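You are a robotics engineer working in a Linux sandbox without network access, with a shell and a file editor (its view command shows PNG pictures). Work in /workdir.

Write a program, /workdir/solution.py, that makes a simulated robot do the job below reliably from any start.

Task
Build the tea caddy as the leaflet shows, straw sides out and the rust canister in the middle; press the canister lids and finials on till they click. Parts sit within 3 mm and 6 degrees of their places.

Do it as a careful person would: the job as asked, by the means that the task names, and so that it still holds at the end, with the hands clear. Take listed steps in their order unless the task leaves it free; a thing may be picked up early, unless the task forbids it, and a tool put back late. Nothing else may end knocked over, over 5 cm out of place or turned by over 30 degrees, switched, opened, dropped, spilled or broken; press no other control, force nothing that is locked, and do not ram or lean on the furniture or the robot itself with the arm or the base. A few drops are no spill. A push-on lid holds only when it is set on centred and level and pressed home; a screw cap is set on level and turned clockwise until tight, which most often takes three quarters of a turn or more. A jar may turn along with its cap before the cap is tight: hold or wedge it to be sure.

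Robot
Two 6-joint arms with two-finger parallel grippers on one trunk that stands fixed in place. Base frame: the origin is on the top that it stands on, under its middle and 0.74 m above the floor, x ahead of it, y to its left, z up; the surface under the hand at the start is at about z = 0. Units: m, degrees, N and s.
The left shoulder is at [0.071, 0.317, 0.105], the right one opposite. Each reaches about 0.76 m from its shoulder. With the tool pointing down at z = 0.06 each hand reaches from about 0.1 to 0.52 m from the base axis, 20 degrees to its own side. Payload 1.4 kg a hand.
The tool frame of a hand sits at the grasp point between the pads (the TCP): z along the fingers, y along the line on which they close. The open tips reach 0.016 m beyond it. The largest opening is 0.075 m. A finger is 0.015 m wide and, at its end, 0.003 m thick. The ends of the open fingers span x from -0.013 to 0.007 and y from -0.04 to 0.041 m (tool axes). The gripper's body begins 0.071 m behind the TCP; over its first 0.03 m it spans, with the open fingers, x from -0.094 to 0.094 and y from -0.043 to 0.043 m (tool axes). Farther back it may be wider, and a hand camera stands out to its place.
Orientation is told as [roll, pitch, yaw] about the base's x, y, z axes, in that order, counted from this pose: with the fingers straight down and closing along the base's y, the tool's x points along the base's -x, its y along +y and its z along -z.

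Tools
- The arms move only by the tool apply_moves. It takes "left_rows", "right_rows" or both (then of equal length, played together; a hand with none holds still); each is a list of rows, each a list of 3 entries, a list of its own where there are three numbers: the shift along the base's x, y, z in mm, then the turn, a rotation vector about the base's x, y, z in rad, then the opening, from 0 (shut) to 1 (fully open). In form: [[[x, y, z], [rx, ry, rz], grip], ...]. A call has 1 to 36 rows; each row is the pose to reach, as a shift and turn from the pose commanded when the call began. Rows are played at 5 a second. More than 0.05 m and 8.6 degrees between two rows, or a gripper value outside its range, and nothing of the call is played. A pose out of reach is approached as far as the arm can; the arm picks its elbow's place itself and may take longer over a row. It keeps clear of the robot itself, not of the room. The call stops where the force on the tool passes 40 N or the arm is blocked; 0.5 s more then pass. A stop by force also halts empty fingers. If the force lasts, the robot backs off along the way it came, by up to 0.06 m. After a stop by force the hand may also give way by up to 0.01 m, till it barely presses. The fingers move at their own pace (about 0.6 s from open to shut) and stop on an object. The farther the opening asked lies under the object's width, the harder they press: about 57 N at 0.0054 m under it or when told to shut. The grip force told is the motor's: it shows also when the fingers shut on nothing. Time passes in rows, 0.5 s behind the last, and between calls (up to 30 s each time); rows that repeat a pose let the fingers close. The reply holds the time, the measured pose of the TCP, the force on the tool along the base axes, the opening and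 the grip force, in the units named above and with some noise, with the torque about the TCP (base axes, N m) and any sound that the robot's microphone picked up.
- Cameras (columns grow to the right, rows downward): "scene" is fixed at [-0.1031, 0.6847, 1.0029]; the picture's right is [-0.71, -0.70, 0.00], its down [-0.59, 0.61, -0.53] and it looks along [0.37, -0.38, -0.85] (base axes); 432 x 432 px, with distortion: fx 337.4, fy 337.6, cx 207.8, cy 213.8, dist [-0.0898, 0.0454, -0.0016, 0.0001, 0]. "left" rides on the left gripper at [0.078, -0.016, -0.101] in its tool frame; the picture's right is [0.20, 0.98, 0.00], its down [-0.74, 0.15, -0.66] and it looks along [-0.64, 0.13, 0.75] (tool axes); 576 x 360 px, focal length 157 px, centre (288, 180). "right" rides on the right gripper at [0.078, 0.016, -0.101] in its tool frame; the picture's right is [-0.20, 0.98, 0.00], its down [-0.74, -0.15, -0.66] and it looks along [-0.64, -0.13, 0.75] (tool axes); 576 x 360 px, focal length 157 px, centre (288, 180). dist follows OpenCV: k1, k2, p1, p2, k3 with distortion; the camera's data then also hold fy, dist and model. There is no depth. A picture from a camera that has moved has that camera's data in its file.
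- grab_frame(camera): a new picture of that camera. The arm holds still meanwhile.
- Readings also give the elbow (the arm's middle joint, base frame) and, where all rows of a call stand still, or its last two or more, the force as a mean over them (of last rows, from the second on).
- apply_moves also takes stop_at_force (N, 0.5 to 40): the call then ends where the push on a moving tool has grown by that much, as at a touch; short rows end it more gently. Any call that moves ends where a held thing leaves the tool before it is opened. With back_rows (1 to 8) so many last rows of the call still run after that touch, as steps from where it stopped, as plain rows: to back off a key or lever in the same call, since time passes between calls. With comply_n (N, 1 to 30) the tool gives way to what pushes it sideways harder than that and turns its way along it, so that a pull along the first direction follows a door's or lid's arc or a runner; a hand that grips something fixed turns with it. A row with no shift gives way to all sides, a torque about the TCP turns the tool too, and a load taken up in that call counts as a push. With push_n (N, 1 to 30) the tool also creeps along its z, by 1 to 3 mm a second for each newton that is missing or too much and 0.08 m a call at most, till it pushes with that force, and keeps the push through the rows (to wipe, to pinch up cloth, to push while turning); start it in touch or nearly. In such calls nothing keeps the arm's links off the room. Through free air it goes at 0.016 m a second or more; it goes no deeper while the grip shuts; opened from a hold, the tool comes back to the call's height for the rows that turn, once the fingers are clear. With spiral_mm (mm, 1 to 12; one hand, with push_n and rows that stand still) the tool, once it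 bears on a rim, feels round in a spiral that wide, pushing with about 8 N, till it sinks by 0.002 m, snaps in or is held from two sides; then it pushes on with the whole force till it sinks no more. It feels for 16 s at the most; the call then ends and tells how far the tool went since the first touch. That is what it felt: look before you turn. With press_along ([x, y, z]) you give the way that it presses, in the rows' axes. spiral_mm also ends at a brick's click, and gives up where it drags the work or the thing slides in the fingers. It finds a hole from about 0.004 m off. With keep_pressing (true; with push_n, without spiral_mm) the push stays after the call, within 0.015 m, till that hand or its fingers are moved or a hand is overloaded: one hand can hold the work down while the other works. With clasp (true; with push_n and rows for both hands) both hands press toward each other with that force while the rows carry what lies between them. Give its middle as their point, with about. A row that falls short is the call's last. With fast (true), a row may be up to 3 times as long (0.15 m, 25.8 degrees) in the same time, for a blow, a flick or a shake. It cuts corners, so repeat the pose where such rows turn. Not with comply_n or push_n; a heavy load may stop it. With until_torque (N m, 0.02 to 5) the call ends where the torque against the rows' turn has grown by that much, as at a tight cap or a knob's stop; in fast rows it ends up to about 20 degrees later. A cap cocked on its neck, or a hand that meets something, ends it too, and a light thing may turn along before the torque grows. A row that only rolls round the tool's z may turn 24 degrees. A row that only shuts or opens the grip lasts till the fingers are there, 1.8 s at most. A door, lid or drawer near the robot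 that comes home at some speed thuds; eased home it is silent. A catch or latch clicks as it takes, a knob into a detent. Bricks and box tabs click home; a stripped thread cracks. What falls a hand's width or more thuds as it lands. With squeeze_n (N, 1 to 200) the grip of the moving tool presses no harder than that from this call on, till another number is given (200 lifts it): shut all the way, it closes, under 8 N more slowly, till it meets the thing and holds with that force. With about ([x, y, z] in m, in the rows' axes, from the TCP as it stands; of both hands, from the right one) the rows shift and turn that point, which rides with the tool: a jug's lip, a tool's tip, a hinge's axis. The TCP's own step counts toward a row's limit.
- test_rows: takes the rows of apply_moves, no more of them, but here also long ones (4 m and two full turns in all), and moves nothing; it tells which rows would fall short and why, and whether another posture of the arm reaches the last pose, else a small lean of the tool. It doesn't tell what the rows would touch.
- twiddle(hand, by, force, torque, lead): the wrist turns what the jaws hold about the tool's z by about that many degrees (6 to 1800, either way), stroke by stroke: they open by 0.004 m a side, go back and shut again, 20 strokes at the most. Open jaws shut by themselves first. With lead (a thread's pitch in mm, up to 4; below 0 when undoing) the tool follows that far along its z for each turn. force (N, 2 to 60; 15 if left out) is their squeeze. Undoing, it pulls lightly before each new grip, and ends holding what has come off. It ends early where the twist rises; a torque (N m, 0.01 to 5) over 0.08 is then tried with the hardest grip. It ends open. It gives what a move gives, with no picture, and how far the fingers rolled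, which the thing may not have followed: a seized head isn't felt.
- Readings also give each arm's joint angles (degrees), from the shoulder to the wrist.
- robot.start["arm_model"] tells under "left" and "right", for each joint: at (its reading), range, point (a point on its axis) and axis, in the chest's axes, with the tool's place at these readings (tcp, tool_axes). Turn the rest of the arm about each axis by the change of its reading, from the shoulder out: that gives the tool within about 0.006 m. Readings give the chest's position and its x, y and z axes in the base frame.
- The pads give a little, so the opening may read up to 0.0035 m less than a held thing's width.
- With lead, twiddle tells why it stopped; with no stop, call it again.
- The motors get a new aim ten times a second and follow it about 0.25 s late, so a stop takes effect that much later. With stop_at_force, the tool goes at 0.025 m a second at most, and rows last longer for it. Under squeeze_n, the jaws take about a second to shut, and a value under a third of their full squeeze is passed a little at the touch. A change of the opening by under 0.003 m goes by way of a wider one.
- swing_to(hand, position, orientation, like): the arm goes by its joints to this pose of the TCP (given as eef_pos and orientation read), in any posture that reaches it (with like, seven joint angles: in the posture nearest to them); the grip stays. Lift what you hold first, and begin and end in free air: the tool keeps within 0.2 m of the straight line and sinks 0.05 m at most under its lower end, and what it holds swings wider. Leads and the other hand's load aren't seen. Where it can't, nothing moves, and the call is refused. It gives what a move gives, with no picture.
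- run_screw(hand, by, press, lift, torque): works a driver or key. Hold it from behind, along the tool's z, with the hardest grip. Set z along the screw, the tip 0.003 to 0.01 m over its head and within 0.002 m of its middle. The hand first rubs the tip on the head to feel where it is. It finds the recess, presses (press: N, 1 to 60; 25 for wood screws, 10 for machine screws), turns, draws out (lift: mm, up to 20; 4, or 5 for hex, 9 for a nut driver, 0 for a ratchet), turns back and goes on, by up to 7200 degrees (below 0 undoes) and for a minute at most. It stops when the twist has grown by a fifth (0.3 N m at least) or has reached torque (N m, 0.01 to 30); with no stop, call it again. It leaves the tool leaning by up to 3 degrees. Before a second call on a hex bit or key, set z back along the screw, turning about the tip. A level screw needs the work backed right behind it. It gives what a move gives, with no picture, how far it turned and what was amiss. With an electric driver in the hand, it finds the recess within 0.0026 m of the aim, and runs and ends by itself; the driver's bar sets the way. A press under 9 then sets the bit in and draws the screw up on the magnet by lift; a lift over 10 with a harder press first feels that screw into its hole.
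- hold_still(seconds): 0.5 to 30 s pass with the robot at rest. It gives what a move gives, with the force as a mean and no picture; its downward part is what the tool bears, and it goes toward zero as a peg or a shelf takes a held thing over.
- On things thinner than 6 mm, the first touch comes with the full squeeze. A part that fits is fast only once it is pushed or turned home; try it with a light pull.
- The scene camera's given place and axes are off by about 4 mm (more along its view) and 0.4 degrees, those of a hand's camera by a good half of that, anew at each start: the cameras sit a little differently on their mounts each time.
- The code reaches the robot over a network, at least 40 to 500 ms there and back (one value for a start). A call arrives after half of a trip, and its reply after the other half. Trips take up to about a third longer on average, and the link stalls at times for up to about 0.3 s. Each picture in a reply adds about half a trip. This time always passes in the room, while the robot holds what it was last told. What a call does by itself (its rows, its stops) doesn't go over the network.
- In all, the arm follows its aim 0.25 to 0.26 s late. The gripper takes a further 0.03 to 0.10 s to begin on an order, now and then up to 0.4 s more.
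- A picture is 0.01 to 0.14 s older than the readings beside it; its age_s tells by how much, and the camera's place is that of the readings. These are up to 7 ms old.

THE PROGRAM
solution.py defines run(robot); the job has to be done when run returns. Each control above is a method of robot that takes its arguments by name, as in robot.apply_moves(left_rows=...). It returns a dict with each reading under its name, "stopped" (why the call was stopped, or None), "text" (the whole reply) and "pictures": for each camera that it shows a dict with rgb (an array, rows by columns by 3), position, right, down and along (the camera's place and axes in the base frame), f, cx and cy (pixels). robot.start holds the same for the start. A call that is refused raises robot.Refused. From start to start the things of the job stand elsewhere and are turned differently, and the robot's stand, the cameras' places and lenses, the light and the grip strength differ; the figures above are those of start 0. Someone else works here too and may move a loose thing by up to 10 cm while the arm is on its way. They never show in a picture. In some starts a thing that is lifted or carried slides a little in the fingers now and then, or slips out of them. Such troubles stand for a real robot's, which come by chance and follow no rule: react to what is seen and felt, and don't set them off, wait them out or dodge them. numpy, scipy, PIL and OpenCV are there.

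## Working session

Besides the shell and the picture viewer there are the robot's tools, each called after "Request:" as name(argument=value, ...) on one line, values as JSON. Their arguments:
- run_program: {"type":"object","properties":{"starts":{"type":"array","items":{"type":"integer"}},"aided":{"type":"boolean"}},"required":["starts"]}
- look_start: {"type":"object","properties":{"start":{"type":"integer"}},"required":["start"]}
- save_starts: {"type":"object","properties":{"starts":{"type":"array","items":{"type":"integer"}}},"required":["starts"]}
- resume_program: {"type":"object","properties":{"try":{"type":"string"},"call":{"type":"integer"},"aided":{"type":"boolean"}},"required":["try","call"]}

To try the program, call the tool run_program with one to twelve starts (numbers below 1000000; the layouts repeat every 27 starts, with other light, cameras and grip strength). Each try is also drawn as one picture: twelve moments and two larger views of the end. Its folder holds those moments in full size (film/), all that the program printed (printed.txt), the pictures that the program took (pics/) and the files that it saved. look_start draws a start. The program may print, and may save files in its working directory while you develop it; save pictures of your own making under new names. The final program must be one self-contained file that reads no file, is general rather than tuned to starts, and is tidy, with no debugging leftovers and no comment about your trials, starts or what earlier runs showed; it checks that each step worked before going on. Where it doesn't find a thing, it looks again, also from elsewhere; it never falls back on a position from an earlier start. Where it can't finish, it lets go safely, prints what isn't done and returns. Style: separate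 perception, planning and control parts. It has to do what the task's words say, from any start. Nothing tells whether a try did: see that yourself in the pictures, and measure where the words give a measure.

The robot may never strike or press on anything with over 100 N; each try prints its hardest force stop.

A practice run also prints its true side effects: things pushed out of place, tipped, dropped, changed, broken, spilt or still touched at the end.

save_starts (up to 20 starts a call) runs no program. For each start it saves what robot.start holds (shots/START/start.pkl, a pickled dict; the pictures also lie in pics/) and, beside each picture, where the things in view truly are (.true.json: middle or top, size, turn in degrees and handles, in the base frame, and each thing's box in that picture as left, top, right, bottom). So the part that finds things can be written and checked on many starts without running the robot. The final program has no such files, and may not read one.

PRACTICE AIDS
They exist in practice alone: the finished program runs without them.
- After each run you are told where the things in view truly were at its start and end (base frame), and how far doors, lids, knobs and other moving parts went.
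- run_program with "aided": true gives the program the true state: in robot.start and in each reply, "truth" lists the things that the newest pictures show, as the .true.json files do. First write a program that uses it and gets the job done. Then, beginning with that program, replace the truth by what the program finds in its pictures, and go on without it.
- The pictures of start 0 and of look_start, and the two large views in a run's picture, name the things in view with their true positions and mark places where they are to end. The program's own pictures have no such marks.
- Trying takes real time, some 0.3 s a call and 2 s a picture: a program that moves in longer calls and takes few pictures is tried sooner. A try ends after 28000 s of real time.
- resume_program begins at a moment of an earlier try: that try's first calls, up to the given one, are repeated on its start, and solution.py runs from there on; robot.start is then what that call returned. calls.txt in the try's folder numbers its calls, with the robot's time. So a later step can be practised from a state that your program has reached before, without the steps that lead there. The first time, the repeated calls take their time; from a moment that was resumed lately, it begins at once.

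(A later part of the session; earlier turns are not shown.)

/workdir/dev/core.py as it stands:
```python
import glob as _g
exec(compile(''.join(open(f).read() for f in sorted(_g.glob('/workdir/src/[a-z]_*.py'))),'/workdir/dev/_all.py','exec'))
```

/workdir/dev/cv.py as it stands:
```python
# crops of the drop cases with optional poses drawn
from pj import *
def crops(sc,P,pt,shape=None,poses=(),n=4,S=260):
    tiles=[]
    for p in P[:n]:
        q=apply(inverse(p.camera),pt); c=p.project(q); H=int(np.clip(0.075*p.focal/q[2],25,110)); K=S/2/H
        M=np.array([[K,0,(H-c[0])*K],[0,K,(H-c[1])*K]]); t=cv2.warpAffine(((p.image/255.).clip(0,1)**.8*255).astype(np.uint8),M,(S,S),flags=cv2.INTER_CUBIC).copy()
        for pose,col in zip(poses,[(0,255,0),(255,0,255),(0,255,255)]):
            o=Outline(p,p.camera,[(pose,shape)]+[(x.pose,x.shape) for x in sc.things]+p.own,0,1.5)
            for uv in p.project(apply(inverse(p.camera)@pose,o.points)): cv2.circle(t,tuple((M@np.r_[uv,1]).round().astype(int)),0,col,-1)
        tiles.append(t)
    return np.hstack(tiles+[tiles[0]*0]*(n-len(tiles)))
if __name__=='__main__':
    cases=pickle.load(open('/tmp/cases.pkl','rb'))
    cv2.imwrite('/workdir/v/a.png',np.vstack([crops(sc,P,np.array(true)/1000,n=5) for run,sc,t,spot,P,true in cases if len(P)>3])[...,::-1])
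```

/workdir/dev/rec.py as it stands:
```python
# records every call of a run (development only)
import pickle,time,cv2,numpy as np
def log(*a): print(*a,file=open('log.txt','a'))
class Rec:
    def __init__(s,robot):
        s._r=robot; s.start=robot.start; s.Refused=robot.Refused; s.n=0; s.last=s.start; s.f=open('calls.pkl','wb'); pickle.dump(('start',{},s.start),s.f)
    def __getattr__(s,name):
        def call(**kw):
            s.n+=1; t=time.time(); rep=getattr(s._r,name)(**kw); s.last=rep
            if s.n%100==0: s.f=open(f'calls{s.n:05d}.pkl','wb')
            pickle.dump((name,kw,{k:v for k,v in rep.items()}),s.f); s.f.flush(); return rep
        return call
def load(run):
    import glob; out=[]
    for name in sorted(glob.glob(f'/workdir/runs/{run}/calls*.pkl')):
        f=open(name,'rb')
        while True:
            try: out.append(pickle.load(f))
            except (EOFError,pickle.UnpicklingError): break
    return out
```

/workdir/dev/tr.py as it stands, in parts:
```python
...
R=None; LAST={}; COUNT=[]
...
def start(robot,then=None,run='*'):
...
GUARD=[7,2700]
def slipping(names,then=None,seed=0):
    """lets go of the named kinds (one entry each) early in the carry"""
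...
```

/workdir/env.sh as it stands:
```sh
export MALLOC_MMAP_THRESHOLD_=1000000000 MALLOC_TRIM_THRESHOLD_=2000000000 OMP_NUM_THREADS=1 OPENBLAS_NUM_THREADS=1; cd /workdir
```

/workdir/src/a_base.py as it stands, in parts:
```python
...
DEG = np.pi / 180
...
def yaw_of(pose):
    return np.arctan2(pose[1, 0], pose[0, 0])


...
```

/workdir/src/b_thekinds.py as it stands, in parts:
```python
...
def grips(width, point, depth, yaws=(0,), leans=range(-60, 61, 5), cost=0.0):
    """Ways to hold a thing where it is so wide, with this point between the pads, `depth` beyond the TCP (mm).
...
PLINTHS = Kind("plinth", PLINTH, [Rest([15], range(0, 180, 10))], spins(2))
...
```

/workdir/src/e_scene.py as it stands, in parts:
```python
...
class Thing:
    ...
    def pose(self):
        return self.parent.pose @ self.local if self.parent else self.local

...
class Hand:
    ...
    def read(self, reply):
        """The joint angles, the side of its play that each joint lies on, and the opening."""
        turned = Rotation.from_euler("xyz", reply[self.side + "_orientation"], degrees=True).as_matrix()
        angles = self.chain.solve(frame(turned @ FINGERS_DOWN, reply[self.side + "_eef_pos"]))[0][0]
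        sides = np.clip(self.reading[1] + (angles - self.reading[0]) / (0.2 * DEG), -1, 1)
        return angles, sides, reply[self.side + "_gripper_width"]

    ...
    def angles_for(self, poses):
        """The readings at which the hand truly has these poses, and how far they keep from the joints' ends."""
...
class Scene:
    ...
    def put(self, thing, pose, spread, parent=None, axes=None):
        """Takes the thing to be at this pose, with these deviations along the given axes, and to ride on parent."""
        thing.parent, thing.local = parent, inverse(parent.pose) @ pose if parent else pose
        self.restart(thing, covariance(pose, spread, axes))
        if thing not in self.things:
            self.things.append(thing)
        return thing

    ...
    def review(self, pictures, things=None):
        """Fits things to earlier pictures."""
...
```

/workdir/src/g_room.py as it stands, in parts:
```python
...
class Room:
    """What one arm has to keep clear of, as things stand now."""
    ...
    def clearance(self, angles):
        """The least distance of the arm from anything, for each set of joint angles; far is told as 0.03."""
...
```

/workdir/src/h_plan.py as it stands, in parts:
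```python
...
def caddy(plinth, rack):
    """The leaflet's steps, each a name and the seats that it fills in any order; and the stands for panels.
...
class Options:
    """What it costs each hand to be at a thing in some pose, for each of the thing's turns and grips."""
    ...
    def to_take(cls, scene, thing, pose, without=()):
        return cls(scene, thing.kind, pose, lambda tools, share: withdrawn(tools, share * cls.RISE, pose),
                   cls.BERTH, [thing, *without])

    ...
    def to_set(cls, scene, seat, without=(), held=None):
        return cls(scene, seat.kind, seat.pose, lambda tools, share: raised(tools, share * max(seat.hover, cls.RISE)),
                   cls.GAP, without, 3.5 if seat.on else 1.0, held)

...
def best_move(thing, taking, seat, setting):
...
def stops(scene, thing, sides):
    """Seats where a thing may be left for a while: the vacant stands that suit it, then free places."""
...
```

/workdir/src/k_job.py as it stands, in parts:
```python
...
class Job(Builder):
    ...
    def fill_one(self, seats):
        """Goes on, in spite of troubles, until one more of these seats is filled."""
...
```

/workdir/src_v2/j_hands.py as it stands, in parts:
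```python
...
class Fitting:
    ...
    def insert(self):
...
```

View /workdir/v/a.png

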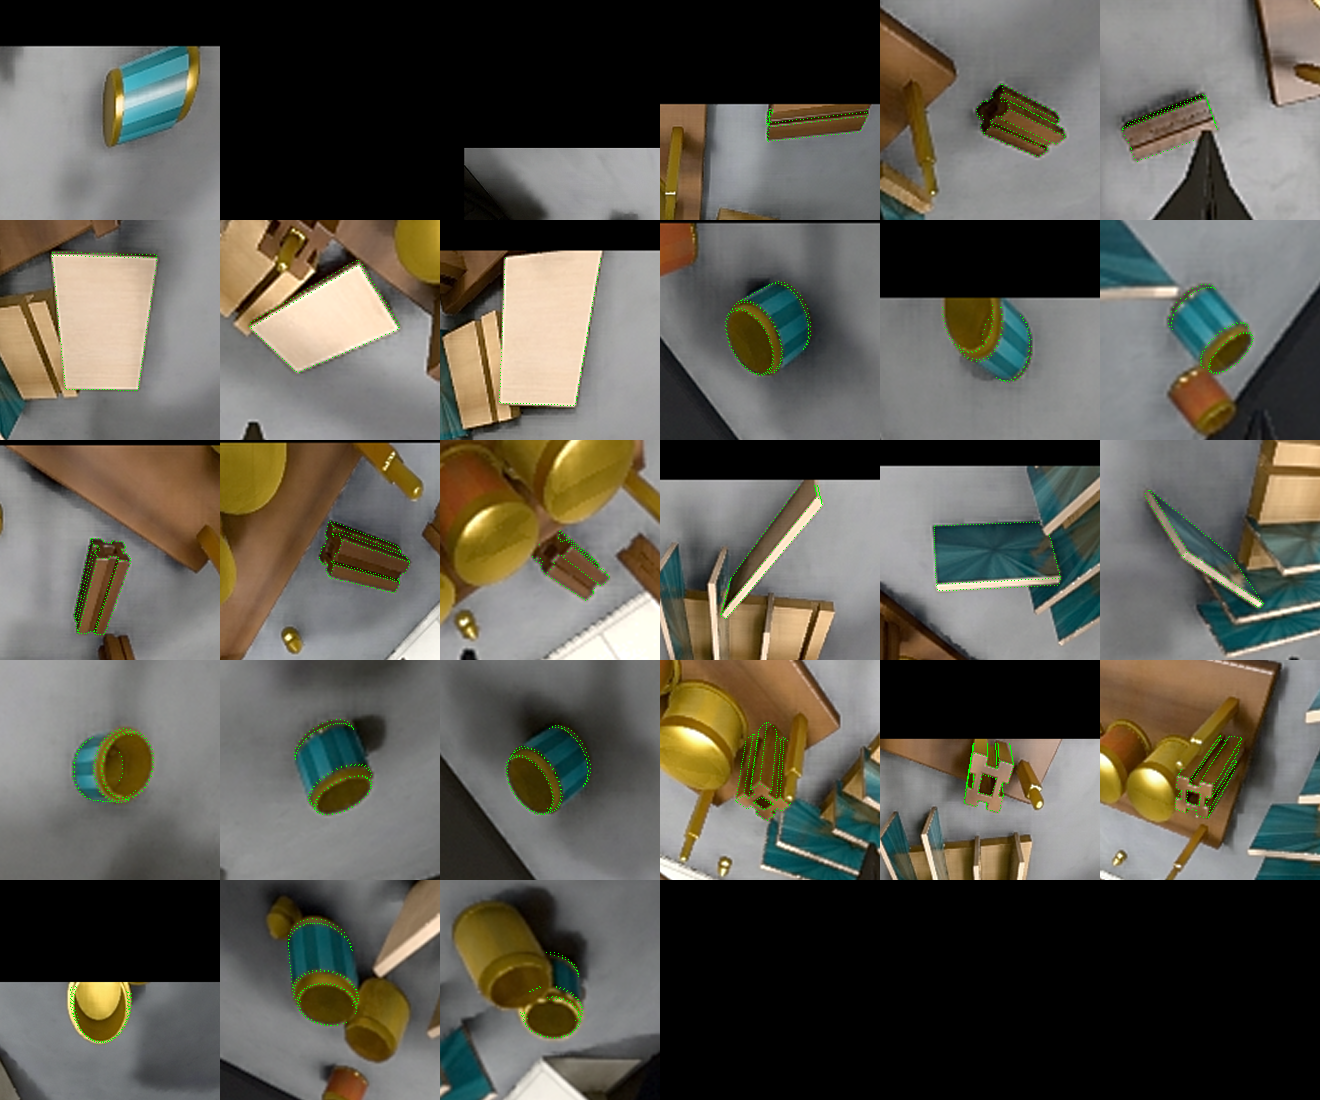

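```bash
cd /workdir/dev; . ../env.sh; cd dev; cat > t52.py <<'EOF'
from cv import *
import core
cases=pickle.load(open('/tmp/cases.pkl','rb')); np.set_printoptions(precision=2,floatmode='fixed')
run,sc,t,spot,P,true=cases[2]; P=P[:3]; core.trace=lambda *a:0; t.parent=None
f=whereabouts(t,[t],P,sc.things,sc.walls,spot[:2]-.14,spot[:2]+.14); sc.put(t,*f); sc.review(P,[t])
pickle.dump((sc,t),open('/tmp/c2.pkl','wb'))
EOF
python t52.py; cat > t53.py <<'EOF'
from cv import *
import core
np.set_printoptions(precision=2,floatmode='fixed')
sc,t=pickle.load(open('/tmp/c2.pkl','rb'))
for h in sc.hands.values(): h.probe=lambda p,o:len(p)
tk=Options.to_take(sc,t,t.pose); print(t.pose, tk.least)
for s,c in tk.costs.items():
    for i,j in zip(*np.nonzero(np.isfinite(c))): print(s,i,j,round(c[i,j],1),tk.tools[i,j][:3,2],tk.tools[i,j][:3,0],t.kind.grips[j][:3,2])
for x in sc.things: print(x.kind.name,(x.pose[:3,3]*1000).round(),round(yaw_of(x.pose)/DEG))
plinth=[x for x in sc.things if x.kind is PLINTHS][0]; steps,_=caddy(plinth,plinth); seat=[s for _,S in steps for s in S if s.kind is t.kind][0]; setting=Options.to_set(sc,seat); known=[]
for stop in itertools.islice(stops(sc,t,['left','left']),48):
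    leaving=Options.to_take(sc,t,stop.pose); coming=Options.to_set(sc,stop,[t]) if stop.on else leaving
    on=min(best_move(t,leaving,a,b).cost+3+c+stop.risk for a,b,c in [(seat,setting,0)]+known*(not stop.upright)); known.append((stop,coming,on))
    print(bool(stop.on),(stop.pose[:3,3]*1000).round(),stop.pose[2,:3],'leave %.1f come %.1f onward %.1f move %.1f'%(leaving.least,coming.least,on,best_move(t,tk,stop,coming).cost))
EOF
python t53.py
```

```text
[[ 0.38 -0.25  0.89  0.31]
 [ 0.92  0.03 -0.38  0.45]
 [ 0.07  0.97  0.24  0.00]
 [ 0.00  0.00  0.00  1.00]] 0.4564608498756711
left 0 174 24.8 [ 0.40  0.44 -0.80] [-0.20 -0.81 -0.54] [ 0.50 -0.87 -0.00]
left 0 175 25.2 [ 0.38  0.36 -0.85] [-0.24 -0.85 -0.47] [ 0.42 -0.91 -0.00]
left 0 176 2.6 [ 0.36  0.29 -0.89] [-0.27 -0.88 -0.40] [ 0.34 -0.94 -0.00]
left 0 177 13.7 [ 0.34  0.21 -0.92] [-0.30 -0.90 -0.32] [ 0.26 -0.97 -0.00]
left 0 178 4.9 [ 0.31  0.13 -0.94] [-0.33 -0.91 -0.24] [ 0.17 -0.98 -0.00]
left 0 179 0.9 [ 0.28  0.05 -0.96] [-0.35 -0.92 -0.15] [ 0.09 -1.00 -0.00]
left 0 180 0.9 [ 0.25 -0.03 -0.97] [-0.38 -0.92 -0.07] [ 0.00 -1.00 -0.00]
left 0 181 0.5 [ 0.21 -0.11 -0.97] [-0.40 -0.92  0.02] [-0.09 -1.00 -0.00]
left 0 182 0.6 [ 0.18 -0.19 -0.97] [-0.41 -0.90  0.10] [-0.17 -0.98 -0.00]
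left 0 183 0.7 [ 0.14 -0.27 -0.95] [-0.43 -0.89  0.18] [-0.26 -0.97 -0.00]
left 0 184 1.0 [ 0.10 -0.34 -0.93] [-0.44 -0.86  0.27] [-0.34 -0.94 -0.00]
left 0 185 1.5 [ 0.06 -0.42 -0.91] [-0.45 -0.83  0.35] [-0.42 -0.91 -0.00]
left 0 186 3.6 [ 0.03 -0.49 -0.87] [-0.45 -0.79  0.42] [-0.50 -0.87 -0.00]
left 1 196 4.5 [ 0.38  0.36 -0.85] [-0.24 -0.85 -0.47] [-0.42 -0.91 -0.00]
left 1 197 1.3 [ 0.36  0.29 -0.89] [-0.27 -0.88 -0.40] [-0.34 -0.94 -0.00]
left 1 198 1.6 [ 0.34  0.21 -0.92] [-0.30 -0.90 -0.32] [-0.26 -0.97 -0.00]
left 1 199 2.0 [ 0.31  0.13 -0.94] [-0.33 -0.91 -0.24] [-0.17 -0.98 -0.00]
left 1 200 2.4 [ 0.28  0.05 -0.96] [-0.35 -0.92 -0.15] [-0.09 -1.00 -0.00]
left 1 201 2.9 [ 0.25 -0.03 -0.97] [-0.38 -0.92 -0.07] [ 0.00 -1.00 -0.00]
left 1 202 2.8 [ 0.21 -0.11 -0.97] [-0.40 -0.92  0.02] [ 0.09 -1.00 -0.00]
left 1 203 2.7 [ 0.18 -0.19 -0.97] [-0.41 -0.90  0.10] [ 0.17 -0.98 -0.00]
left 1 204 2.7 [ 0.14 -0.27 -0.95] [-0.43 -0.89  0.18] [ 0.26 -0.97 -0.00]
left 1 205 2.7 [ 0.10 -0.34 -0.93] [-0.44 -0.86  0.27] [ 0.34 -0.94 -0.00]
left 1 206 3.1 [ 0.06 -0.42 -0.91] [-0.45 -0.83  0.35] [ 0.42 -0.91 -0.00]
left 1 207 3.8 [ 0.03 -0.49 -0.87] [-0.45 -0.79  0.42] [ 0.50 -0.87 -0.00]
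left 1 208 5.8 [-0.01 -0.55 -0.83] [-0.45 -0.74  0.50] [ 0.57 -0.82 -0.00]
collar [353.00  22.00  -0.00] 5
leaflet [592.00 236.00   0.00] 0
sunburst lid [521.00  -8.00  -0.00] 90
rack [444.00 428.00  -0.00] -99
canister lid [338.00 284.00  55.00] 61
canister lid [339.00 238.00  55.00] 30
golden canister [339.00 332.00  18.00] 16
finial [470.00 248.00  -0.00] 0
finial [481.00 319.00  -0.00] 0
canister lid [338.00 331.00  55.00] -119
finial [477.00 214.00  -0.00] 0
post [288.00 364.00  18.00] 91
finial [517.00 309.00   0.00] 0
post [387.00 365.00  18.00] 1
post [390.00 206.00  19.00] 91
rust canister [338.00 284.00  19.00] -89
short panel [424.00 431.00   5.00] -99
long panel [464.00 425.00   5.00] -99
long panel [503.00 418.00   5.00] -99
teal canister [339.00 238.00  19.00] -29
plinth [339.00 285.00   1.00] 91
post [290.00 204.00  18.00] 2
short panel [310.00 446.00   4.00] 68
True [288.00 314.00  18.00] [-0.00 -0.00  1.00] leave 0.2 come 0.9 onward 4.2 move inf
True [288.00 314.00  18.00] [0.00 0.00 1.00] leave 0.2 come 0.9 onward 4.2 move inf
True [289.00 254.00  18.00] [-0.00 -0.00  1.00] leave 0.2 come 0.7 onward 4.1 move inf
True [289.00 254.00  18.00] [0.00 0.00 1.00] leave 0.2 come 0.7 onward 4.3 move inf
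True [389.00 255.00  19.00] [-0.00 -0.00  1.00] leave 0.2 come 1.1 onward 4.1 move inf
True [389.00 255.00  19.00] [0.00 0.00 1.00] leave 0.2 come 1.1 onward 4.3 move inf
True [388.00 315.00  19.00] [-0.00 -0.00  1.00] leave 0.3 come 1.1 onward 4.2 move inf
True [388.00 315.00  19.00] [0.00 0.00 1.00] leave 0.3 come 1.1 onward 4.2 move inf
True [385.00 437.00   5.00] [ 0.00 -0.00  1.00] leave 0.1 come 0.1 onward 4.0 move inf
True [385.00 437.00   5.00] [-0.00  0.00  1.00] leave 0.1 come 0.1 onward 6.5 move inf
True [389.00 466.00  46.00] [-1.00 -0.00  0.00] leave 1.3 come 4.2 onward inf move inf
True [380.00 408.00  46.00] [-1.00  0.00 -0.00] leave 1.3 come 4.2 onward inf move 19.7
False [160.00  70.00   2.00] [0.00 1.00 0.00] leave 0.1 come 0.1 onward inf move 0.6
False [145.00  66.00   2.00] [0.00 1.00 0.00] leave 0.0 come 0.0 onward inf move 0.8
False [134.00  55.00   2.00] [0.00 1.00 0.00] leave 0.0 come 0.0 onward inf move 1.0
False [130.00  40.00   2.00] [0.00 1.00 0.00] leave 0.0 come 0.0 onward inf move 0.5
False [134.00  25.00   2.00] [0.00 1.00 0.00] leave 0.0 come 0.0 onward inf move 0.5
False [145.00  14.00   2.00] [0.00 1.00 0.00] leave 0.0 come 0.0 onward inf move 0.5
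False [160.00  11.00   2.00] [0.00 1.00 0.00] leave 0.1 come 0.1 onward inf move 0.6
False [175.00  14.00   2.00] [0.00 1.00 0.00] leave 0.0 come 0.0 onward inf move 0.8
False [186.00  25.00   2.00] [0.00 1.00 0.00] leave 0.0 come 0.0 onward inf move 1.0
False [190.00  40.00   2.00] [0.00 1.00 0.00] leave 0.0 come 0.0 onward inf move 0.5
False [186.00  55.00   2.00] [0.00 1.00 0.00] leave 0.0 come 0.0 onward inf move 0.5
False [175.00  66.00   2.00] [0.00 1.00 0.00] leave 0.0 come 0.0 onward inf move 0.5
False [160.00  11.00   2.00] [ 0.00 -1.00  0.00] leave 0.1 come 0.1 onward inf move inf
False [175.00  14.00   2.00] [ 0.00 -1.00  0.00] leave 0.0 come 0.0 onward inf move inf
False [186.00  25.00   2.00] [ 0.00 -1.00  0.00] leave 0.0 come 0.0 onward inf move inf
False [190.00  40.00   2.00] [ 0.00 -1.00  0.00] leave 0.0 come 0.0 onward inf move inf
False [186.00  55.00   2.00] [ 0.00 -1.00  0.00] leave 0.0 come 0.0 onward inf move inf
False [175.00  66.00   2.00] [ 0.00 -1.00  0.00] leave 0.0 come 0.0 onward inf move inf
False [160.00  70.00   2.00] [ 0.00 -1.00  0.00] leave 0.1 come 0.1 onward inf move inf
False [145.00  66.00   2.00] [ 0.00 -1.00  0.00] leave 0.0 come 0.0 onward inf move inf
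False [134.00  55.00   2.00] [ 0.00 -1.00  0.00] leave 0.0 come 0.0 onward inf move inf
False [130.00  40.00   2.00] [ 0.00 -1.00  0.00] leave 0.0 come 0.0 onward inf move inf
False [134.00  25.00   2.00] [ 0.00 -1.00  0.00] leave 0.0 come 0.0 onward inf move inf
False [145.00  14.00   2.00] [ 0.00 -1.00  0.00] leave 0.0 come 0.0 onward inf move inf
False [154.00 115.00   2.00] [0.00 1.00 0.00] leave 0.0 come 0.0 onward inf move 0.6
False [150.00 100.00   2.00] [0.00 1.00 0.00] leave 0.0 come 0.0 onward inf move 0.5
False [206.00  85.00   2.00] [0.00 1.00 0.00] leave 0.0 come 0.0 onward inf move 0.6
False [210.00 100.00   2.00] [0.00 1.00 0.00] leave 0.0 come 0.0 onward inf move 0.5
False [206.00  85.00   2.00] [ 0.00 -1.00  0.00] leave 0.0 come 0.0 onward inf move inf
False [210.00 100.00   2.00] [ 0.00 -1.00  0.00] leave 0.0 come 0.0 onward inf move inf
False [154.00 115.00   2.00] [ 0.00 -1.00  0.00] leave 0.0 come 0.0 onward inf move inf
False [150.00 100.00   2.00] [ 0.00 -1.00  0.00] leave 0.0 come 0.0 onward inf move inf
False [114.00  -5.00   2.00] [0.00 1.00 0.00] leave 0.0 come 0.0 onward inf move 0.5
False [111.00 -20.00   2.00] [0.00 1.00 0.00] leave 0.0 come 0.0 onward inf move 0.5
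False [166.00 -35.00   2.00] [0.00 1.00 0.00] leave 0.0 come 0.0 onward inf move 0.5
False [170.00 -20.00   2.00] [0.00 1.00 0.00] leave 0.0 come 0.0 onward inf move 0.5
```

```bash
cd /workdir; . ./env.sh; cd dev; cat > t54.py <<'EOF'
from cv import *
import core
np.set_printoptions(precision=1,floatmode='fixed')
sc,t=pickle.load(open('/tmp/c2.pkl','rb'))
for h in sc.hands.values(): h.probe=lambda p,o:len(p)
S=list(itertools.islice(stops(sc,t,['left','left']),12)); G=t.kind.grips; h=sc.hands['left']
up=np.min([Options.to_set(sc,s,[t]).costs['left'].min(0) for s in S[:10]],0)
for stop in S[10:]:
    L=Options.to_take(sc,t,stop.pose); c=L.costs['left']
    for i in range(2):
      for j in range(len(G)):
        T=L.tools[i,j]
        if t.kind.widths[j]<.01 and T[2,2]<-0.47 and j<100:
            a,m=h.angles_for(T); print(i,j,(G[j][:3,3]*1000),'lean %.0f'%np.degrees(np.arccos(-G[j][2,2])),T[:3,2],T[:3,0],a[0]/DEG,'m %.0f'%(m[0]/DEG),'clear %.0f'%(1000*Room(sc,h,.019,without=[t]).clearance(a)[0]),'c %.1f up %.1f'%(c[i,j],up[j]))
    print()
print(h.chain.low/DEG,h.chain.high/DEG)
EOF
python t54.py | awk 'NR%2==1' | cut -c1-170
```

```text
0 0 [-6.1  0.0 53.5] lean 60 [ 0.1  0.5 -0.9] [0.1 0.9 0.5] [  0.8  12.6 118.3  47.3 119.2 -96.7] m 19 clear -18 c inf up inf
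0 2 [-5.4  0.0 54.5] lean 50 [ 0.1  0.6 -0.8] [0.1 0.8 0.6] [  4.5  15.1 121.3  42.9 129.4 -93.0] m 22 clear -19 c inf up 26.3
0 4 [-4.5  0.0 55.4] lean 40 [ 0.1  0.8 -0.6] [0.1 0.6 0.8] [  7.5  19.0 123.4  38.9 139.5 -89.4] m 26 clear -25 c inf up 7.3
0 6 [-3.5  0.0 56.1] lean 30 [ 0.1  0.9 -0.5] [0.1 0.5 0.9] [  9.6  24.1 124.6  35.6 149.5 -85.8] m 28 clear -35 c inf up 4.2
0 44 [-4.0  0.0 55.7] lean 35 [ 0.1  0.8 -0.6] [-0.1 -0.6 -0.8] [ -0.7  10.1 120.0  39.4 143.3  76.2] m 34 clear -12 c inf up inf
0 46 [-4.9  0.0 54.9] lean 45 [ 0.1  0.7 -0.7] [-0.1 -0.7 -0.7] [ -5.3   9.4 116.3  43.4 132.8  73.0] m 45 clear -7 c inf up inf
0 48 [-5.7  0.0 54.0] lean 55 [ 0.1  0.6 -0.8] [-0.1 -0.8 -0.6] [-10.1  10.2 111.9  47.8 122.3  69.8] m 40 clear 0 c 7.1 up inf
0 50 [-1.7  0.0 39.0] lean 60 [ 0.1  0.5 -0.9] [0.1 0.9 0.5] [ -1.9  13.2 118.7  44.8 119.0 -99.7] m 16 clear -18 c inf up inf
0 52 [-1.5  0.0 39.3] lean 50 [ 0.1  0.6 -0.8] [0.1 0.8 0.6] [  1.7  15.3 122.1  39.5 129.2 -96.6] m 19 clear -27 c inf up 16.7
0 54 [-1.3  0.0 39.5] lean 40 [ 0.1  0.8 -0.6] [0.1 0.6 0.8] [  4.6  18.8 124.7  34.3 139.4 -94.0] m 21 clear -33 c inf up 8.9
0 56 [-1.0  0.0 39.7] lean 30 [ 0.1  0.9 -0.5] [0.1 0.5 0.9] [  6.5  23.4 126.5  29.0 149.4 -91.9] m 23 clear -36 c inf up 5.0
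0 94 [-1.1  0.0 39.6] lean 35 [ 0.1  0.8 -0.6] [-0.1 -0.6 -0.8] [ -3.7  10.1 120.9  34.5 142.6  71.5] m 35 clear -21 c inf up inf
0 96 [-1.4  0.0 39.4] lean 45 [ 0.1  0.7 -0.7] [-0.1 -0.7 -0.7] [ -8.0  10.0 116.6  40.0 132.1  69.4] m 45 clear -8 c inf up inf
0 98 [-1.6  0.0 39.1] lean 55 [ 0.1  0.6 -0.8] [-0.1 -0.8 -0.6] [-12.6  11.2 111.8  45.4 121.8  67.0] m 43 clear 5 c 2.0 up inf
1 18 [ 3.5  0.0 56.1] lean 30 [-0.1 -0.9 -0.5] [ 0.1  0.5 -0.9] [ -39.1   65.0   38.4  131.2   54.1 -152.5] m -43 clear 8 c inf up 30.7
1 20 [ 4.5  0.0 55.4] lean 40 [-0.1 -0.8 -0.6] [ 0.1  0.6 -0.8] [ -37.0   53.5   53.2  116.4   57.4 -144.9] m -30 clear 16 c inf up inf
1 22 [ 5.4  0.0 54.5] lean 50 [-0.1 -0.6 -0.8] [ 0.1  0.8 -0.6] [ -34.4   44.0   64.9  103.6   61.8 -137.9] m -23 clear 16 c inf up inf
1 24 [ 6.1  0.0 53.5] lean 60 [-0.1 -0.5 -0.9] [ 0.1  0.9 -0.5] [ -31.4   35.7   75.1   92.2   67.3 -131.5] m -16 clear 17 c inf up inf
1 26 [ 5.7 -0.0 54.0] lean 55 [-0.1 -0.6 -0.8] [-0.1 -0.8  0.6] [-39.7  57.1  50.8 102.4  67.4  38.8] m -14 clear 16 c inf up inf
1 28 [ 4.9 -0.0 54.9] lean 45 [-0.1 -0.7 -0.7] [-0.1 -0.7  0.7] [-41.2  68.3  36.5 115.3  62.6  33.7] m -27 clear 16 c inf up 10.9
1 30 [ 4.0 -0.0 55.7] lean 35 [-0.1 -0.8 -0.6] [-0.1 -0.6  0.8] [-42.3  84.0  13.4 133.2  58.6  28.0] m -59 clear 6 c inf up 5.6
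1 68 [ 1.0  0.0 39.7] lean 30 [-0.1 -0.9 -0.5] [ 0.1  0.5 -0.9] [ -37.7   59.7   49.1  125.2   53.0 -151.4] m -37 clear 6 c inf up inf
1 70 [ 1.3  0.0 39.5] lean 40 [-0.1 -0.8 -0.6] [ 0.1  0.6 -0.8] [ -35.5   49.9   60.5  112.0   56.4 -143.6] m -28 clear 12 c inf up inf
1 72 [ 1.5  0.0 39.3] lean 50 [-0.1 -0.6 -0.8] [ 0.1  0.8 -0.6] [ -32.9   41.2   70.6  100.1   61.0 -136.4] m -21 clear 14 c inf up inf
1 74 [ 1.7  0.0 43.9] lean 60 [-0.1 -0.5 -0.9] [ 0.1  0.9 -0.5] [ -30.3   34.3   78.4   90.0   66.9 -130.4] m -15 clear 15 c inf up inf
1 76 [ 1.6 -0.0 39.1] lean 55 [-0.1 -0.6 -0.8] [-0.1 -0.8  0.6] [-38.5  53.5  58.5  97.9  66.8  40.0] m -10 clear 12 c inf up 43.9
1 78 [ 1.4 -0.0 39.4] lean 45 [-0.1 -0.7 -0.7] [-0.1 -0.7  0.7] [-40.0  62.9  47.9 108.9  61.9  34.8] m -21 clear 11 c inf up 17.5
1 80 [ 1.1 -0.0 39.6] lean 35 [-0.1 -0.8 -0.6] [-0.1 -0.6  0.8] [-41.1  73.8  34.4 121.8  57.7  29.0] m -34 clear 4 c inf up 6.5

0 1 [-5.7  0.0 54.0] lean 55 [-0.1 -0.6 -0.8] [-0.1 -0.8  0.6] [-39.7  57.1  50.8 102.4  67.4  38.8] m -14 clear 16 c inf up inf
0 3 [-4.9  0.0 54.9] lean 45 [-0.1 -0.7 -0.7] [-0.1 -0.7  0.7] [-41.2  68.3  36.5 115.3  62.6  33.7] m -27 clear 16 c inf up 10.9
0 5 [-4.0  0.0 55.7] lean 35 [-0.1 -0.8 -0.6] [-0.1 -0.6  0.8] [-42.3  84.0  13.4 133.2  58.6  28.0] m -59 clear 6 c inf up 5.6
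0 43 [-3.5  0.0 56.1] lean 30 [-0.1 -0.9 -0.5] [ 0.1  0.5 -0.9] [ -39.1   65.0   38.4  131.2   54.1 -152.5] m -43 clear 8 c inf up 30.7
0 45 [-4.5  0.0 55.4] lean 40 [-0.1 -0.8 -0.6] [ 0.1  0.6 -0.8] [ -37.0   53.5   53.2  116.4   57.4 -144.9] m -30 clear 16 c inf up inf
0 47 [-5.4  0.0 54.5] lean 50 [-0.1 -0.6 -0.8] [ 0.1  0.8 -0.6] [ -34.4   44.0   64.9  103.6   61.8 -137.9] m -23 clear 16 c inf up inf
0 49 [-6.1  0.0 53.5] lean 60 [-0.1 -0.5 -0.9] [ 0.1  0.9 -0.5] [ -31.4   35.7   75.1   92.2   67.3 -131.5] m -16 clear 17 c inf up inf
0 51 [-1.6  0.0 39.1] lean 55 [-0.1 -0.6 -0.8] [-0.1 -0.8  0.6] [-38.5  53.5  58.5  97.9  66.8  40.0] m -10 clear 12 c inf up 43.9
0 53 [-1.4  0.0 39.4] lean 45 [-0.1 -0.7 -0.7] [-0.1 -0.7  0.7] [-40.0  62.9  47.9 108.9  61.9  34.8] m -21 clear 11 c inf up 17.5
0 55 [-1.1  0.0 39.6] lean 35 [-0.1 -0.8 -0.6] [-0.1 -0.6  0.8] [-41.1  73.8  34.4 121.8  57.7  29.0] m -34 clear 4 c inf up 6.5
0 93 [-1.0  0.0 39.7] lean 30 [-0.1 -0.9 -0.5] [ 0.1  0.5 -0.9] [ -37.7   59.7   49.1  125.2   53.0 -151.4] m -37 clear 6 c inf up inf
0 95 [-1.3  0.0 39.5] lean 40 [-0.1 -0.8 -0.6] [ 0.1  0.6 -0.8] [ -35.5   49.9   60.5  112.0   56.4 -143.6] m -28 clear 12 c inf up inf
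0 97 [-1.5  0.0 39.3] lean 50 [-0.1 -0.6 -0.8] [ 0.1  0.8 -0.6] [ -32.9   41.2   70.6  100.1   61.0 -136.4] m -21 clear 14 c inf up inf
0 99 [-1.7  0.0 43.9] lean 60 [-0.1 -0.5 -0.9] [ 0.1  0.9 -0.5] [ -30.3   34.3   78.4   90.0   66.9 -130.4] m -15 clear 15 c inf up inf
1 19 [ 4.0  0.0 55.7] lean 35 [ 0.1  0.8 -0.6] [-0.1 -0.6 -0.8] [ -0.7  10.1 120.0  39.4 143.3  76.2] m 34 clear -12 c inf up inf
1 21 [ 4.9  0.0 54.9] lean 45 [ 0.1  0.7 -0.7] [-0.1 -0.7 -0.7] [ -5.3   9.4 116.3  43.4 132.8  73.0] m 45 clear -7 c inf up inf
1 23 [ 5.7  0.0 54.0] lean 55 [ 0.1  0.6 -0.8] [-0.1 -0.8 -0.6] [-10.1  10.2 111.9  47.8 122.3  69.8] m 40 clear 0 c 7.1 up inf
1 25 [ 6.1 -0.0 53.5] lean 60 [ 0.1  0.5 -0.9] [0.1 0.9 0.5] [  0.8  12.6 118.3  47.3 119.2 -96.7] m 19 clear -18 c inf up inf
1 27 [ 5.4 -0.0 54.5] lean 50 [ 0.1  0.6 -0.8] [0.1 0.8 0.6] [  4.5  15.1 121.3  42.9 129.4 -93.0] m 22 clear -19 c inf up 26.3
1 29 [ 4.5 -0.0 55.4] lean 40 [ 0.1  0.8 -0.6] [0.1 0.6 0.8] [  7.5  19.0 123.4  38.9 139.5 -89.4] m 26 clear -25 c inf up 7.3
1 31 [ 3.5 -0.0 56.1] lean 30 [ 0.1  0.9 -0.5] [0.1 0.5 0.9] [  9.6  24.1 124.6  35.6 149.5 -85.8] m 28 clear -35 c inf up 4.2
1 69 [ 1.1  0.0 39.6] lean 35 [ 0.1  0.8 -0.6] [-0.1 -0.6 -0.8] [ -3.7  10.1 120.9  34.5 142.6  71.5] m 35 clear -21 c inf up inf
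1 71 [ 1.4  0.0 39.4] lean 45 [ 0.1  0.7 -0.7] [-0.1 -0.7 -0.7] [ -8.0  10.0 116.6  40.0 132.1  69.4] m 45 clear -8 c inf up inf
1 73 [ 1.6  0.0 39.1] lean 55 [ 0.1  0.6 -0.8] [-0.1 -0.8 -0.6] [-12.6  11.2 111.8  45.4 121.8  67.0] m 43 clear 5 c 2.0 up inf
1 75 [ 1.7 -0.0 39.0] lean 60 [ 0.1  0.5 -0.9] [0.1 0.9 0.5] [ -1.9  13.2 118.7  44.8 119.0 -99.7] m 16 clear -18 c inf up inf
1 77 [ 1.5 -0.0 39.3] lean 50 [ 0.1  0.6 -0.8] [0.1 0.8 0.6] [  1.7  15.3 122.1  39.5 129.2 -96.6] m 19 clear -27 c inf up 16.7
1 79 [ 1.3 -0.0 39.5] lean 40 [ 0.1  0.8 -0.6] [0.1 0.6 0.8] [  4.6  18.8 124.7  34.3 139.4 -94.0] m 21 clear -33 c inf up 8.9
1 81 [ 1.0 -0.0 39.7] lean 30 [ 0.1  0.9 -0.5] [0.1 0.5 0.9] [  6.5  23.4 126.5  29.0 149.4 -91.9] m 23 clear -36 c inf up 5.0
[-148.0  -88.0    2.0  -88.0    2.0 -118.0] [173.0 118.0 175.0  88.0 178.0 118.0]
```

```bash
cd /workdir; . ./env.sh; cat >> dev/tr.py <<'EOF'

def lenient(job):
    """goes on with the next seat when one cannot be filled"""
    GUARD[:]=99,3600; job.PATIENCE=10
    for name,seats in job.steps:
        todo=[s for s in seats if not s.done]
        while todo and time.time()-T0<GUARD[1]:
            todo=[s for s in todo if s.base]
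            if not todo: break
            try: job.fill_one(todo); todo=[s for s in todo if not s.done]
            except Trouble as e:
                log(R.n,'SKIPPED',name,e); todo.pop()
                for t in job.lost:
                    if t in job.scene.things and len(t.kind.grips): job.scene.things.remove(t)
                job.lost=[]; job.errand=None
EOF
cat > solution.py <<'EOF'
import sys; sys.path.insert(0,'/workdir/dev')
import tr
def run(robot): tr.start(robot, tr.slipping(['rust canister','canister lid','post','panel','collar','finial','finial','sunburst lid'], tr.lenient))
EOF
cd dev; timeout 500 python pj.py 034_start86 034_start53 033_start37 2>&1 | cut -c1-400
```

```text
Traceback (most recent call last):
  File "/workdir/dev/pj.py", line 37, in <module>
    if m.seat.on: seats.remove(m.seat); m.seat.part=m.thing; used.add(m.thing)
                  ~~~~~~~~~~~~^^^^^^^^
ValueError: list.remove(x): x not in list
```

```bash
cd /workdir; . ./env.sh; sed -i 's/if m.seat.on: seats.remove/if m.seat in seats: seats.remove/' dev/pj.py; cat > dev/core.py <<'EOF'
import glob as _g, os as _o
exec(compile(''.join(open(f).read() for f in sorted(_g.glob('/workdir/%s/[a-z]_*.py'%_o.environ.get('SRC','src')))),'/workdir/dev/_all.py','exec'))
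EOF
cd dev; (SRC=src_v8 python pj.py 034_start86 034_start53 033_start37 034_start78 > /tmp/o1 2>&1 & python pj.py 034_start86 034_start53 033_start37 034_start78 > /tmp/o2 2>&1; wait); cut -c1-420 /tmp/o1 /tmp/o2
```

```text
034_start86 23 68 nisters l0:0 l0:0 l5:0|er lids r0~:3 l0:0 r15~:4 l0:0 r15~:4 l0:0|posts l5:0 l25:4 l35~:7 l5:1 l5~_:24 r45~:11 l0:2| panels l0:2 l5:13| panels l0:0 l10:13 l0:0|collar l0:0|finials l5:2 l5:2 l5:2 l20:4|rst lid l10:2
034_start53 23 44 nisters l5:0 l0:0 l5:0|er lids l0:0 r0~:3 l0:0 r25~:5 l0:0|posts l5:0 l10:1 l20:2 l55~:12 l5:0| panels l0:2 l5:5| panels l0:0 l0:2|collar l0:0|finials l5:2 l5:2 l5:2 l10:3|rst lid l10:1
033_start37 23 40 nisters l0:0 l5:0 l0:0|er lids l25:4 r0~:3 l0:0 r25~:5 l0:0|posts l5:0 l5:0 l10:1 l25:4| panels l5:2 l0:5 l5:2| panels l0:0 l5:2|collar l0:0|finials l0:2 l5:2 l15:3 r10~:6 l10:3|rst lid l10:1
034_start78 23 42 nisters l0:0 l10:1 l15:2|er lids r0~:3 l0:0 r0~:3 l0:0 r30~:5 l0:0|posts l5:0 l10:1 l25:4 l30:6| panels l5:2 l5:6 l5:2| panels l5:1 l10:1|collar l0:0|finials l5:2 l5:2 l5:2 l10:3|rst lid l20:4
034_start86 23 75 nisters l0:0 l0:0 l5:0|er lids r0~:3 l0:0 r15~:4 l0:0 r15~:4 l0:0|posts l5:0 l25:4 l35~:7 l5:1 l5~_:24 r45~:11 l0:2| panels l0:2 l5:13| panels l0:0 l10:13 l0:0|collar l0:0|finials l5:2 l5:2 l5:2 l20:4|rst lid l10:2
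034_start53 23 44 nisters l5:0 l0:0 l5:0|er lids l0:0 r0~:3 l0:0 r25~:5 l0:0|posts l5:0 l10:1 l20:2 l55~:12 l5:0| panels l0:2 l5:5| panels l0:0 l0:2|collar l0:0|finials l5:2 l5:2 l5:2 l10:3|rst lid l10:1
033_start37 23 39 nisters l0:0 l5:0 l0:0|er lids l25:4 r0~:3 l0:0 r25~:5 l0:0|posts l5:0 l5:0 l10:1 l25:4| panels l5:2 l0:5 l5:2| panels l0:0 l5:2|collar l0:0|finials l0:2 l5:2 l15:3 r10~:6 l10:3|rst lid l10:1
034_start78 23 46 nisters l0:0 l10:1 l15:2|er lids r0~:3 l0:0 r0~:3 l0:0 r30~:5 l0:0|posts l5:0 l10:1 l25:4 l30:6| panels l5:2 l5:6 l5:2| panels l5:1 l10:1|collar l0:0|finials l5:2 l5:2 l5:2 l10:3|rst lid l20:4
```

Request:
run_program(starts=[2,7,11,22])

```text
start 2: the program ran to its end; ended at 1662 s after 1342 calls; force stops 0; side effects: none; picture: runs/037_start2/film.png
truly, at the start (base frame, m): caddy plinth middle [0.224, 0.239, 0.048], turned -92.0 degrees; teal tea canister middle [0.319, 0.607, 0.021], turned 140.0 degrees; rust tea canister middle [0.424, 0.638, 0.021], turned 4.0 degrees; golden tea canister middle [0.544, 0.583, 0.021], turned 82.0 degrees; grooved post middle [0.283, 0.677, 0.03], turned 62.0 degrees; grooved post middle [0.506, 0.481, 0.03], turned -137.0 degrees; grooved post middle [0.434, 0.563, 0.03], turned 108.0 degrees; grooved post middle [0.499, 0.285, 0.03], turned -35.0 degrees; short straw panel middle [0.202, 0.408, 0.035], turned -67.0 degrees; short straw panel middle [0.239, 0.424, 0.035], turned -67.0 degrees; long straw panel middle [0.275, 0.44, 0.035], turned -67.0 degrees; long straw panel middle [0.312, 0.455, 0.035], turned -67.0 degrees; caddy collar middle [0.258, -0.034, 0.005], turned -120.0 degrees; sunburst lid middle [0.471, -0.024, 0.016], turned 50.0 degrees; canister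 lid middle [0.209, -0.214, 0.006], turned -51.0 degrees; canister lid middle [0.346, -0.23, 0.006], turned -23.0 degrees
truly, at the end (base frame, m): 
undone ['canisters', 'canister lids', 'short panels']

start 7: the program ran to its end; ended at 1807 s after 992 calls; force stops 0; side effects: none; picture: runs/037_start7/film.png
truly, at the start (base frame, m): caddy plinth middle [0.355, 0.23, 0.048], turned -92.0 degrees; teal tea canister middle [0.178, 0.679, 0.021], turned 21.0 degrees; rust tea canister middle [0.523, 0.72, 0.021], turned -112.0 degrees; golden tea canister middle [0.418, 0.617, 0.021], turned -7.0 degrees; grooved post middle [0.247, 0.43, 0.03], turned 26.0 degrees; grooved post middle [0.27, 0.637, 0.03], turned -71.0 degrees; grooved post middle [0.541, 0.452, 0.03], turned 9.0 degrees; grooved post middle [0.209, 0.218, 0.03], turned -46.0 degrees; short straw panel middle [0.349, 0.485, 0.035], turned -102.0 degrees; short straw panel middle [0.388, 0.477, 0.035], turned -102.0 degrees; long straw panel middle [0.428, 0.469, 0.035], turned -102.0 degrees; long straw panel middle [0.467, 0.461, 0.035], turned -102.0 degrees; caddy collar middle [0.228, -0.042, 0.005], turned -109.0 degrees; sunburst lid middle [0.454, -0.012, 0.016], turned 94.0 degrees; canister lid middle [0.2, -0.251, 0.006], turned 28.0 degrees; canister lid middle [0.619, -0.052, 0.006], turned -126.0 degrees
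truly, at the end (base frame, m): caddy plinth middle [0.355, 0.23, 0.048], turned -92.0 degrees; grooved post middle [0.303, 0.152, 0.048], turned 180.0 degrees; grooved post middle [0.403, 0.148, 0.048], turned -3.0 degrees; grooved post middle [0.308, 0.312, 0.048], turned -2.0 degrees; short straw panel middle [0.316, 0.478, 0.013], turned -101.0 degrees; long straw panel middle [0.305, 0.231, 0.048], turned -92.0 degrees; caddy collar middle [0.355, 0.23, 0.083], turned -92.0 degrees; sunburst lid middle [0.355, 0.23, 0.097], turned 88.0 degrees; brass finial middle [0.403, 0.149, 0.1], turned 86.0 degrees; brass finial middle [0.303, 0.152, 0.1], turned -42.0 degrees; brass finial middle [0.308, 0.312, 0.1], turned -71.0 degrees; brass finial middle [0.537, 0.137, 0.007], turned 71.0 degrees
undone ['short panels', 'finials']

start 11: the program ran to its end; ended at 1694 s after 1361 calls; force stops 0; side effects: none; picture: runs/037_start11/film.png
truly, at the start (base frame, m): caddy plinth middle [0.334, 0.265, 0.048], turned 94.0 degrees; teal tea canister middle [0.459, 0.471, 0.021], turned 108.0 degrees; rust tea canister middle [0.266, 0.756, 0.021], turned -176.0 degrees; golden tea canister middle [0.464, 0.57, 0.021], turned 79.0 degrees; grooved post middle [0.55, 0.523, 0.03], turned 60.0 degrees; grooved post middle [0.491, 0.352, 0.03], turned -126.0 degrees; grooved post middle [0.147, 0.262, 0.03], turned -36.0 degrees; grooved post middle [0.522, 0.194, 0.03], turned 124.0 degrees; short straw panel middle [0.251, 0.547, 0.035], turned -127.0 degrees; short straw panel middle [0.283, 0.523, 0.035], turned -127.0 degrees; long straw panel middle [0.315, 0.499, 0.035], turned -127.0 degrees; long straw panel middle [0.347, 0.475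, 0.035], turned -127.0 degrees; caddy collar middle [0.22, -0.013, 0.005], turned 85.0 degrees; sunburst lid middle [0.452, 0.002, 0.016], turned -89.0 degrees; canister lid middle [0.502, -0.279, 0.006], turned -55.0 degrees; canister lid middle [0.454, -0.202, 0.006], turned -51.0 degrees
truly, at the end (base frame, m): caddy plinth middle [0.334, 0.265, 0.048], turned 94.0 degrees; grooved post middle [0.279, 0.342, 0.048], turned 1.0 degrees; grooved post middle [0.389, 0.188, 0.048], turned -175.0 degrees; grooved post middle [0.29, 0.182, 0.048], turned 6.0 degrees; short straw panel middle [0.339, 0.185, 0.048], turned 4.0 degrees; long straw panel middle [0.283, 0.262, 0.048], turned -86.0 degrees; caddy collar middle [0.335, 0.265, 0.083], turned 94.0 degrees; sunburst lid middle [0.335, 0.265, 0.097], turned -86.0 degrees; brass finial middle [0.379, 0.348, 0.1], turned -148.0 degrees; brass finial middle [0.289, 0.182, 0.1], turned 46.0 degrees; brass finial middle [0.389, 0.188, 0.1], turned 43.0 degrees; brass finial middle [0.279, 0.342, 0.1], turned 138.0 degrees; panel rack middle [0.299, 0.511, 0.009], turned -126.0 degrees
undone []

start 22: the program ran to its end; ended at 2465 s after 1992 calls; force stops 0; side effects: none; picture: runs/037_start22/film.png
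truly, at the start (base frame, m): caddy plinth middle [0.378, 0.233, 0.048], turned 178.0 degrees; teal tea canister middle [0.521, 0.661, 0.021], turned 58.0 degrees; rust tea canister middle [0.148, 0.388, 0.021], turned -122.0 degrees; golden tea canister middle [0.416, 0.694, 0.021], turned -116.0 degrees; grooved post middle [0.261, 0.56, 0.03], turned 156.0 degrees; grooved post middle [0.111, 0.526, 0.03], turned 17.0 degrees; grooved post middle [0.507, 0.469, 0.03], turned -88.0 degrees; grooved post middle [0.491, 0.555, 0.03], turned -150.0 degrees; short straw panel middle [0.294, 0.447, 0.035], turned -102.0 degrees; short straw panel middle [0.333, 0.439, 0.035], turned -102.0 degrees; long straw panel middle [0.373, 0.431, 0.035], turned -102.0 degrees; long straw panel middle [0.412, 0.423, 0.035], turned -102.0 degrees; caddy collar middle [0.32, 0.022, 0.005], turned -80.0 degrees; sunburst lid middle [0.506, -0.063, 0.016], turned -146.0 degrees; canister lid middle [0.437, -0.323, 0.006], turned 151.0 degrees; canister lid middle [0.16, -0.067, 0.006], turned 148.0 degrees
truly, at the end (base frame, m): caddy plinth middle [0.378, 0.233, 0.048], turned 178.0 degrees; rust tea canister middle [0.374, 0.231, 0.039], turned 60.0 degrees; grooved post middle [0.296, 0.186, 0.048], turned 5.0 degrees; grooved post middle [0.299, 0.286, 0.048], turned -92.0 degrees; grooved post middle [0.46, 0.28, 0.048], turned -92.0 degrees; grooved post middle [0.456, 0.18, 0.048], turned 171.0 degrees; short straw panel middle [0.458, 0.231, 0.048], turned -91.0 degrees; short straw panel middle [0.297, 0.236, 0.048], turned -92.0 degrees; long straw panel middle [0.38, 0.283, 0.048], turned 178.0 degrees; long straw panel middle [0.376, 0.184, 0.048], turned -2.0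 degrees; caddy collar middle [0.377, 0.234, 0.083], turned -2.0 degrees; sunburst lid middle [0.506, -0.063, 0.016], turned -146.0 degrees; canister lid middle [0.424, 0.231, 0.061], turned -77.0 degrees; canister lid middle [0.156, 0.045, 0.006], turned 19.0 degrees; brass finial middle [0.254, 0.104, 0.007], turned -134.0 degrees; brass finial middle [0.517, 0.141, 0.012], turned -162.0 degrees
undone ['canister lids', 'finials', 'sunburst lid']
```

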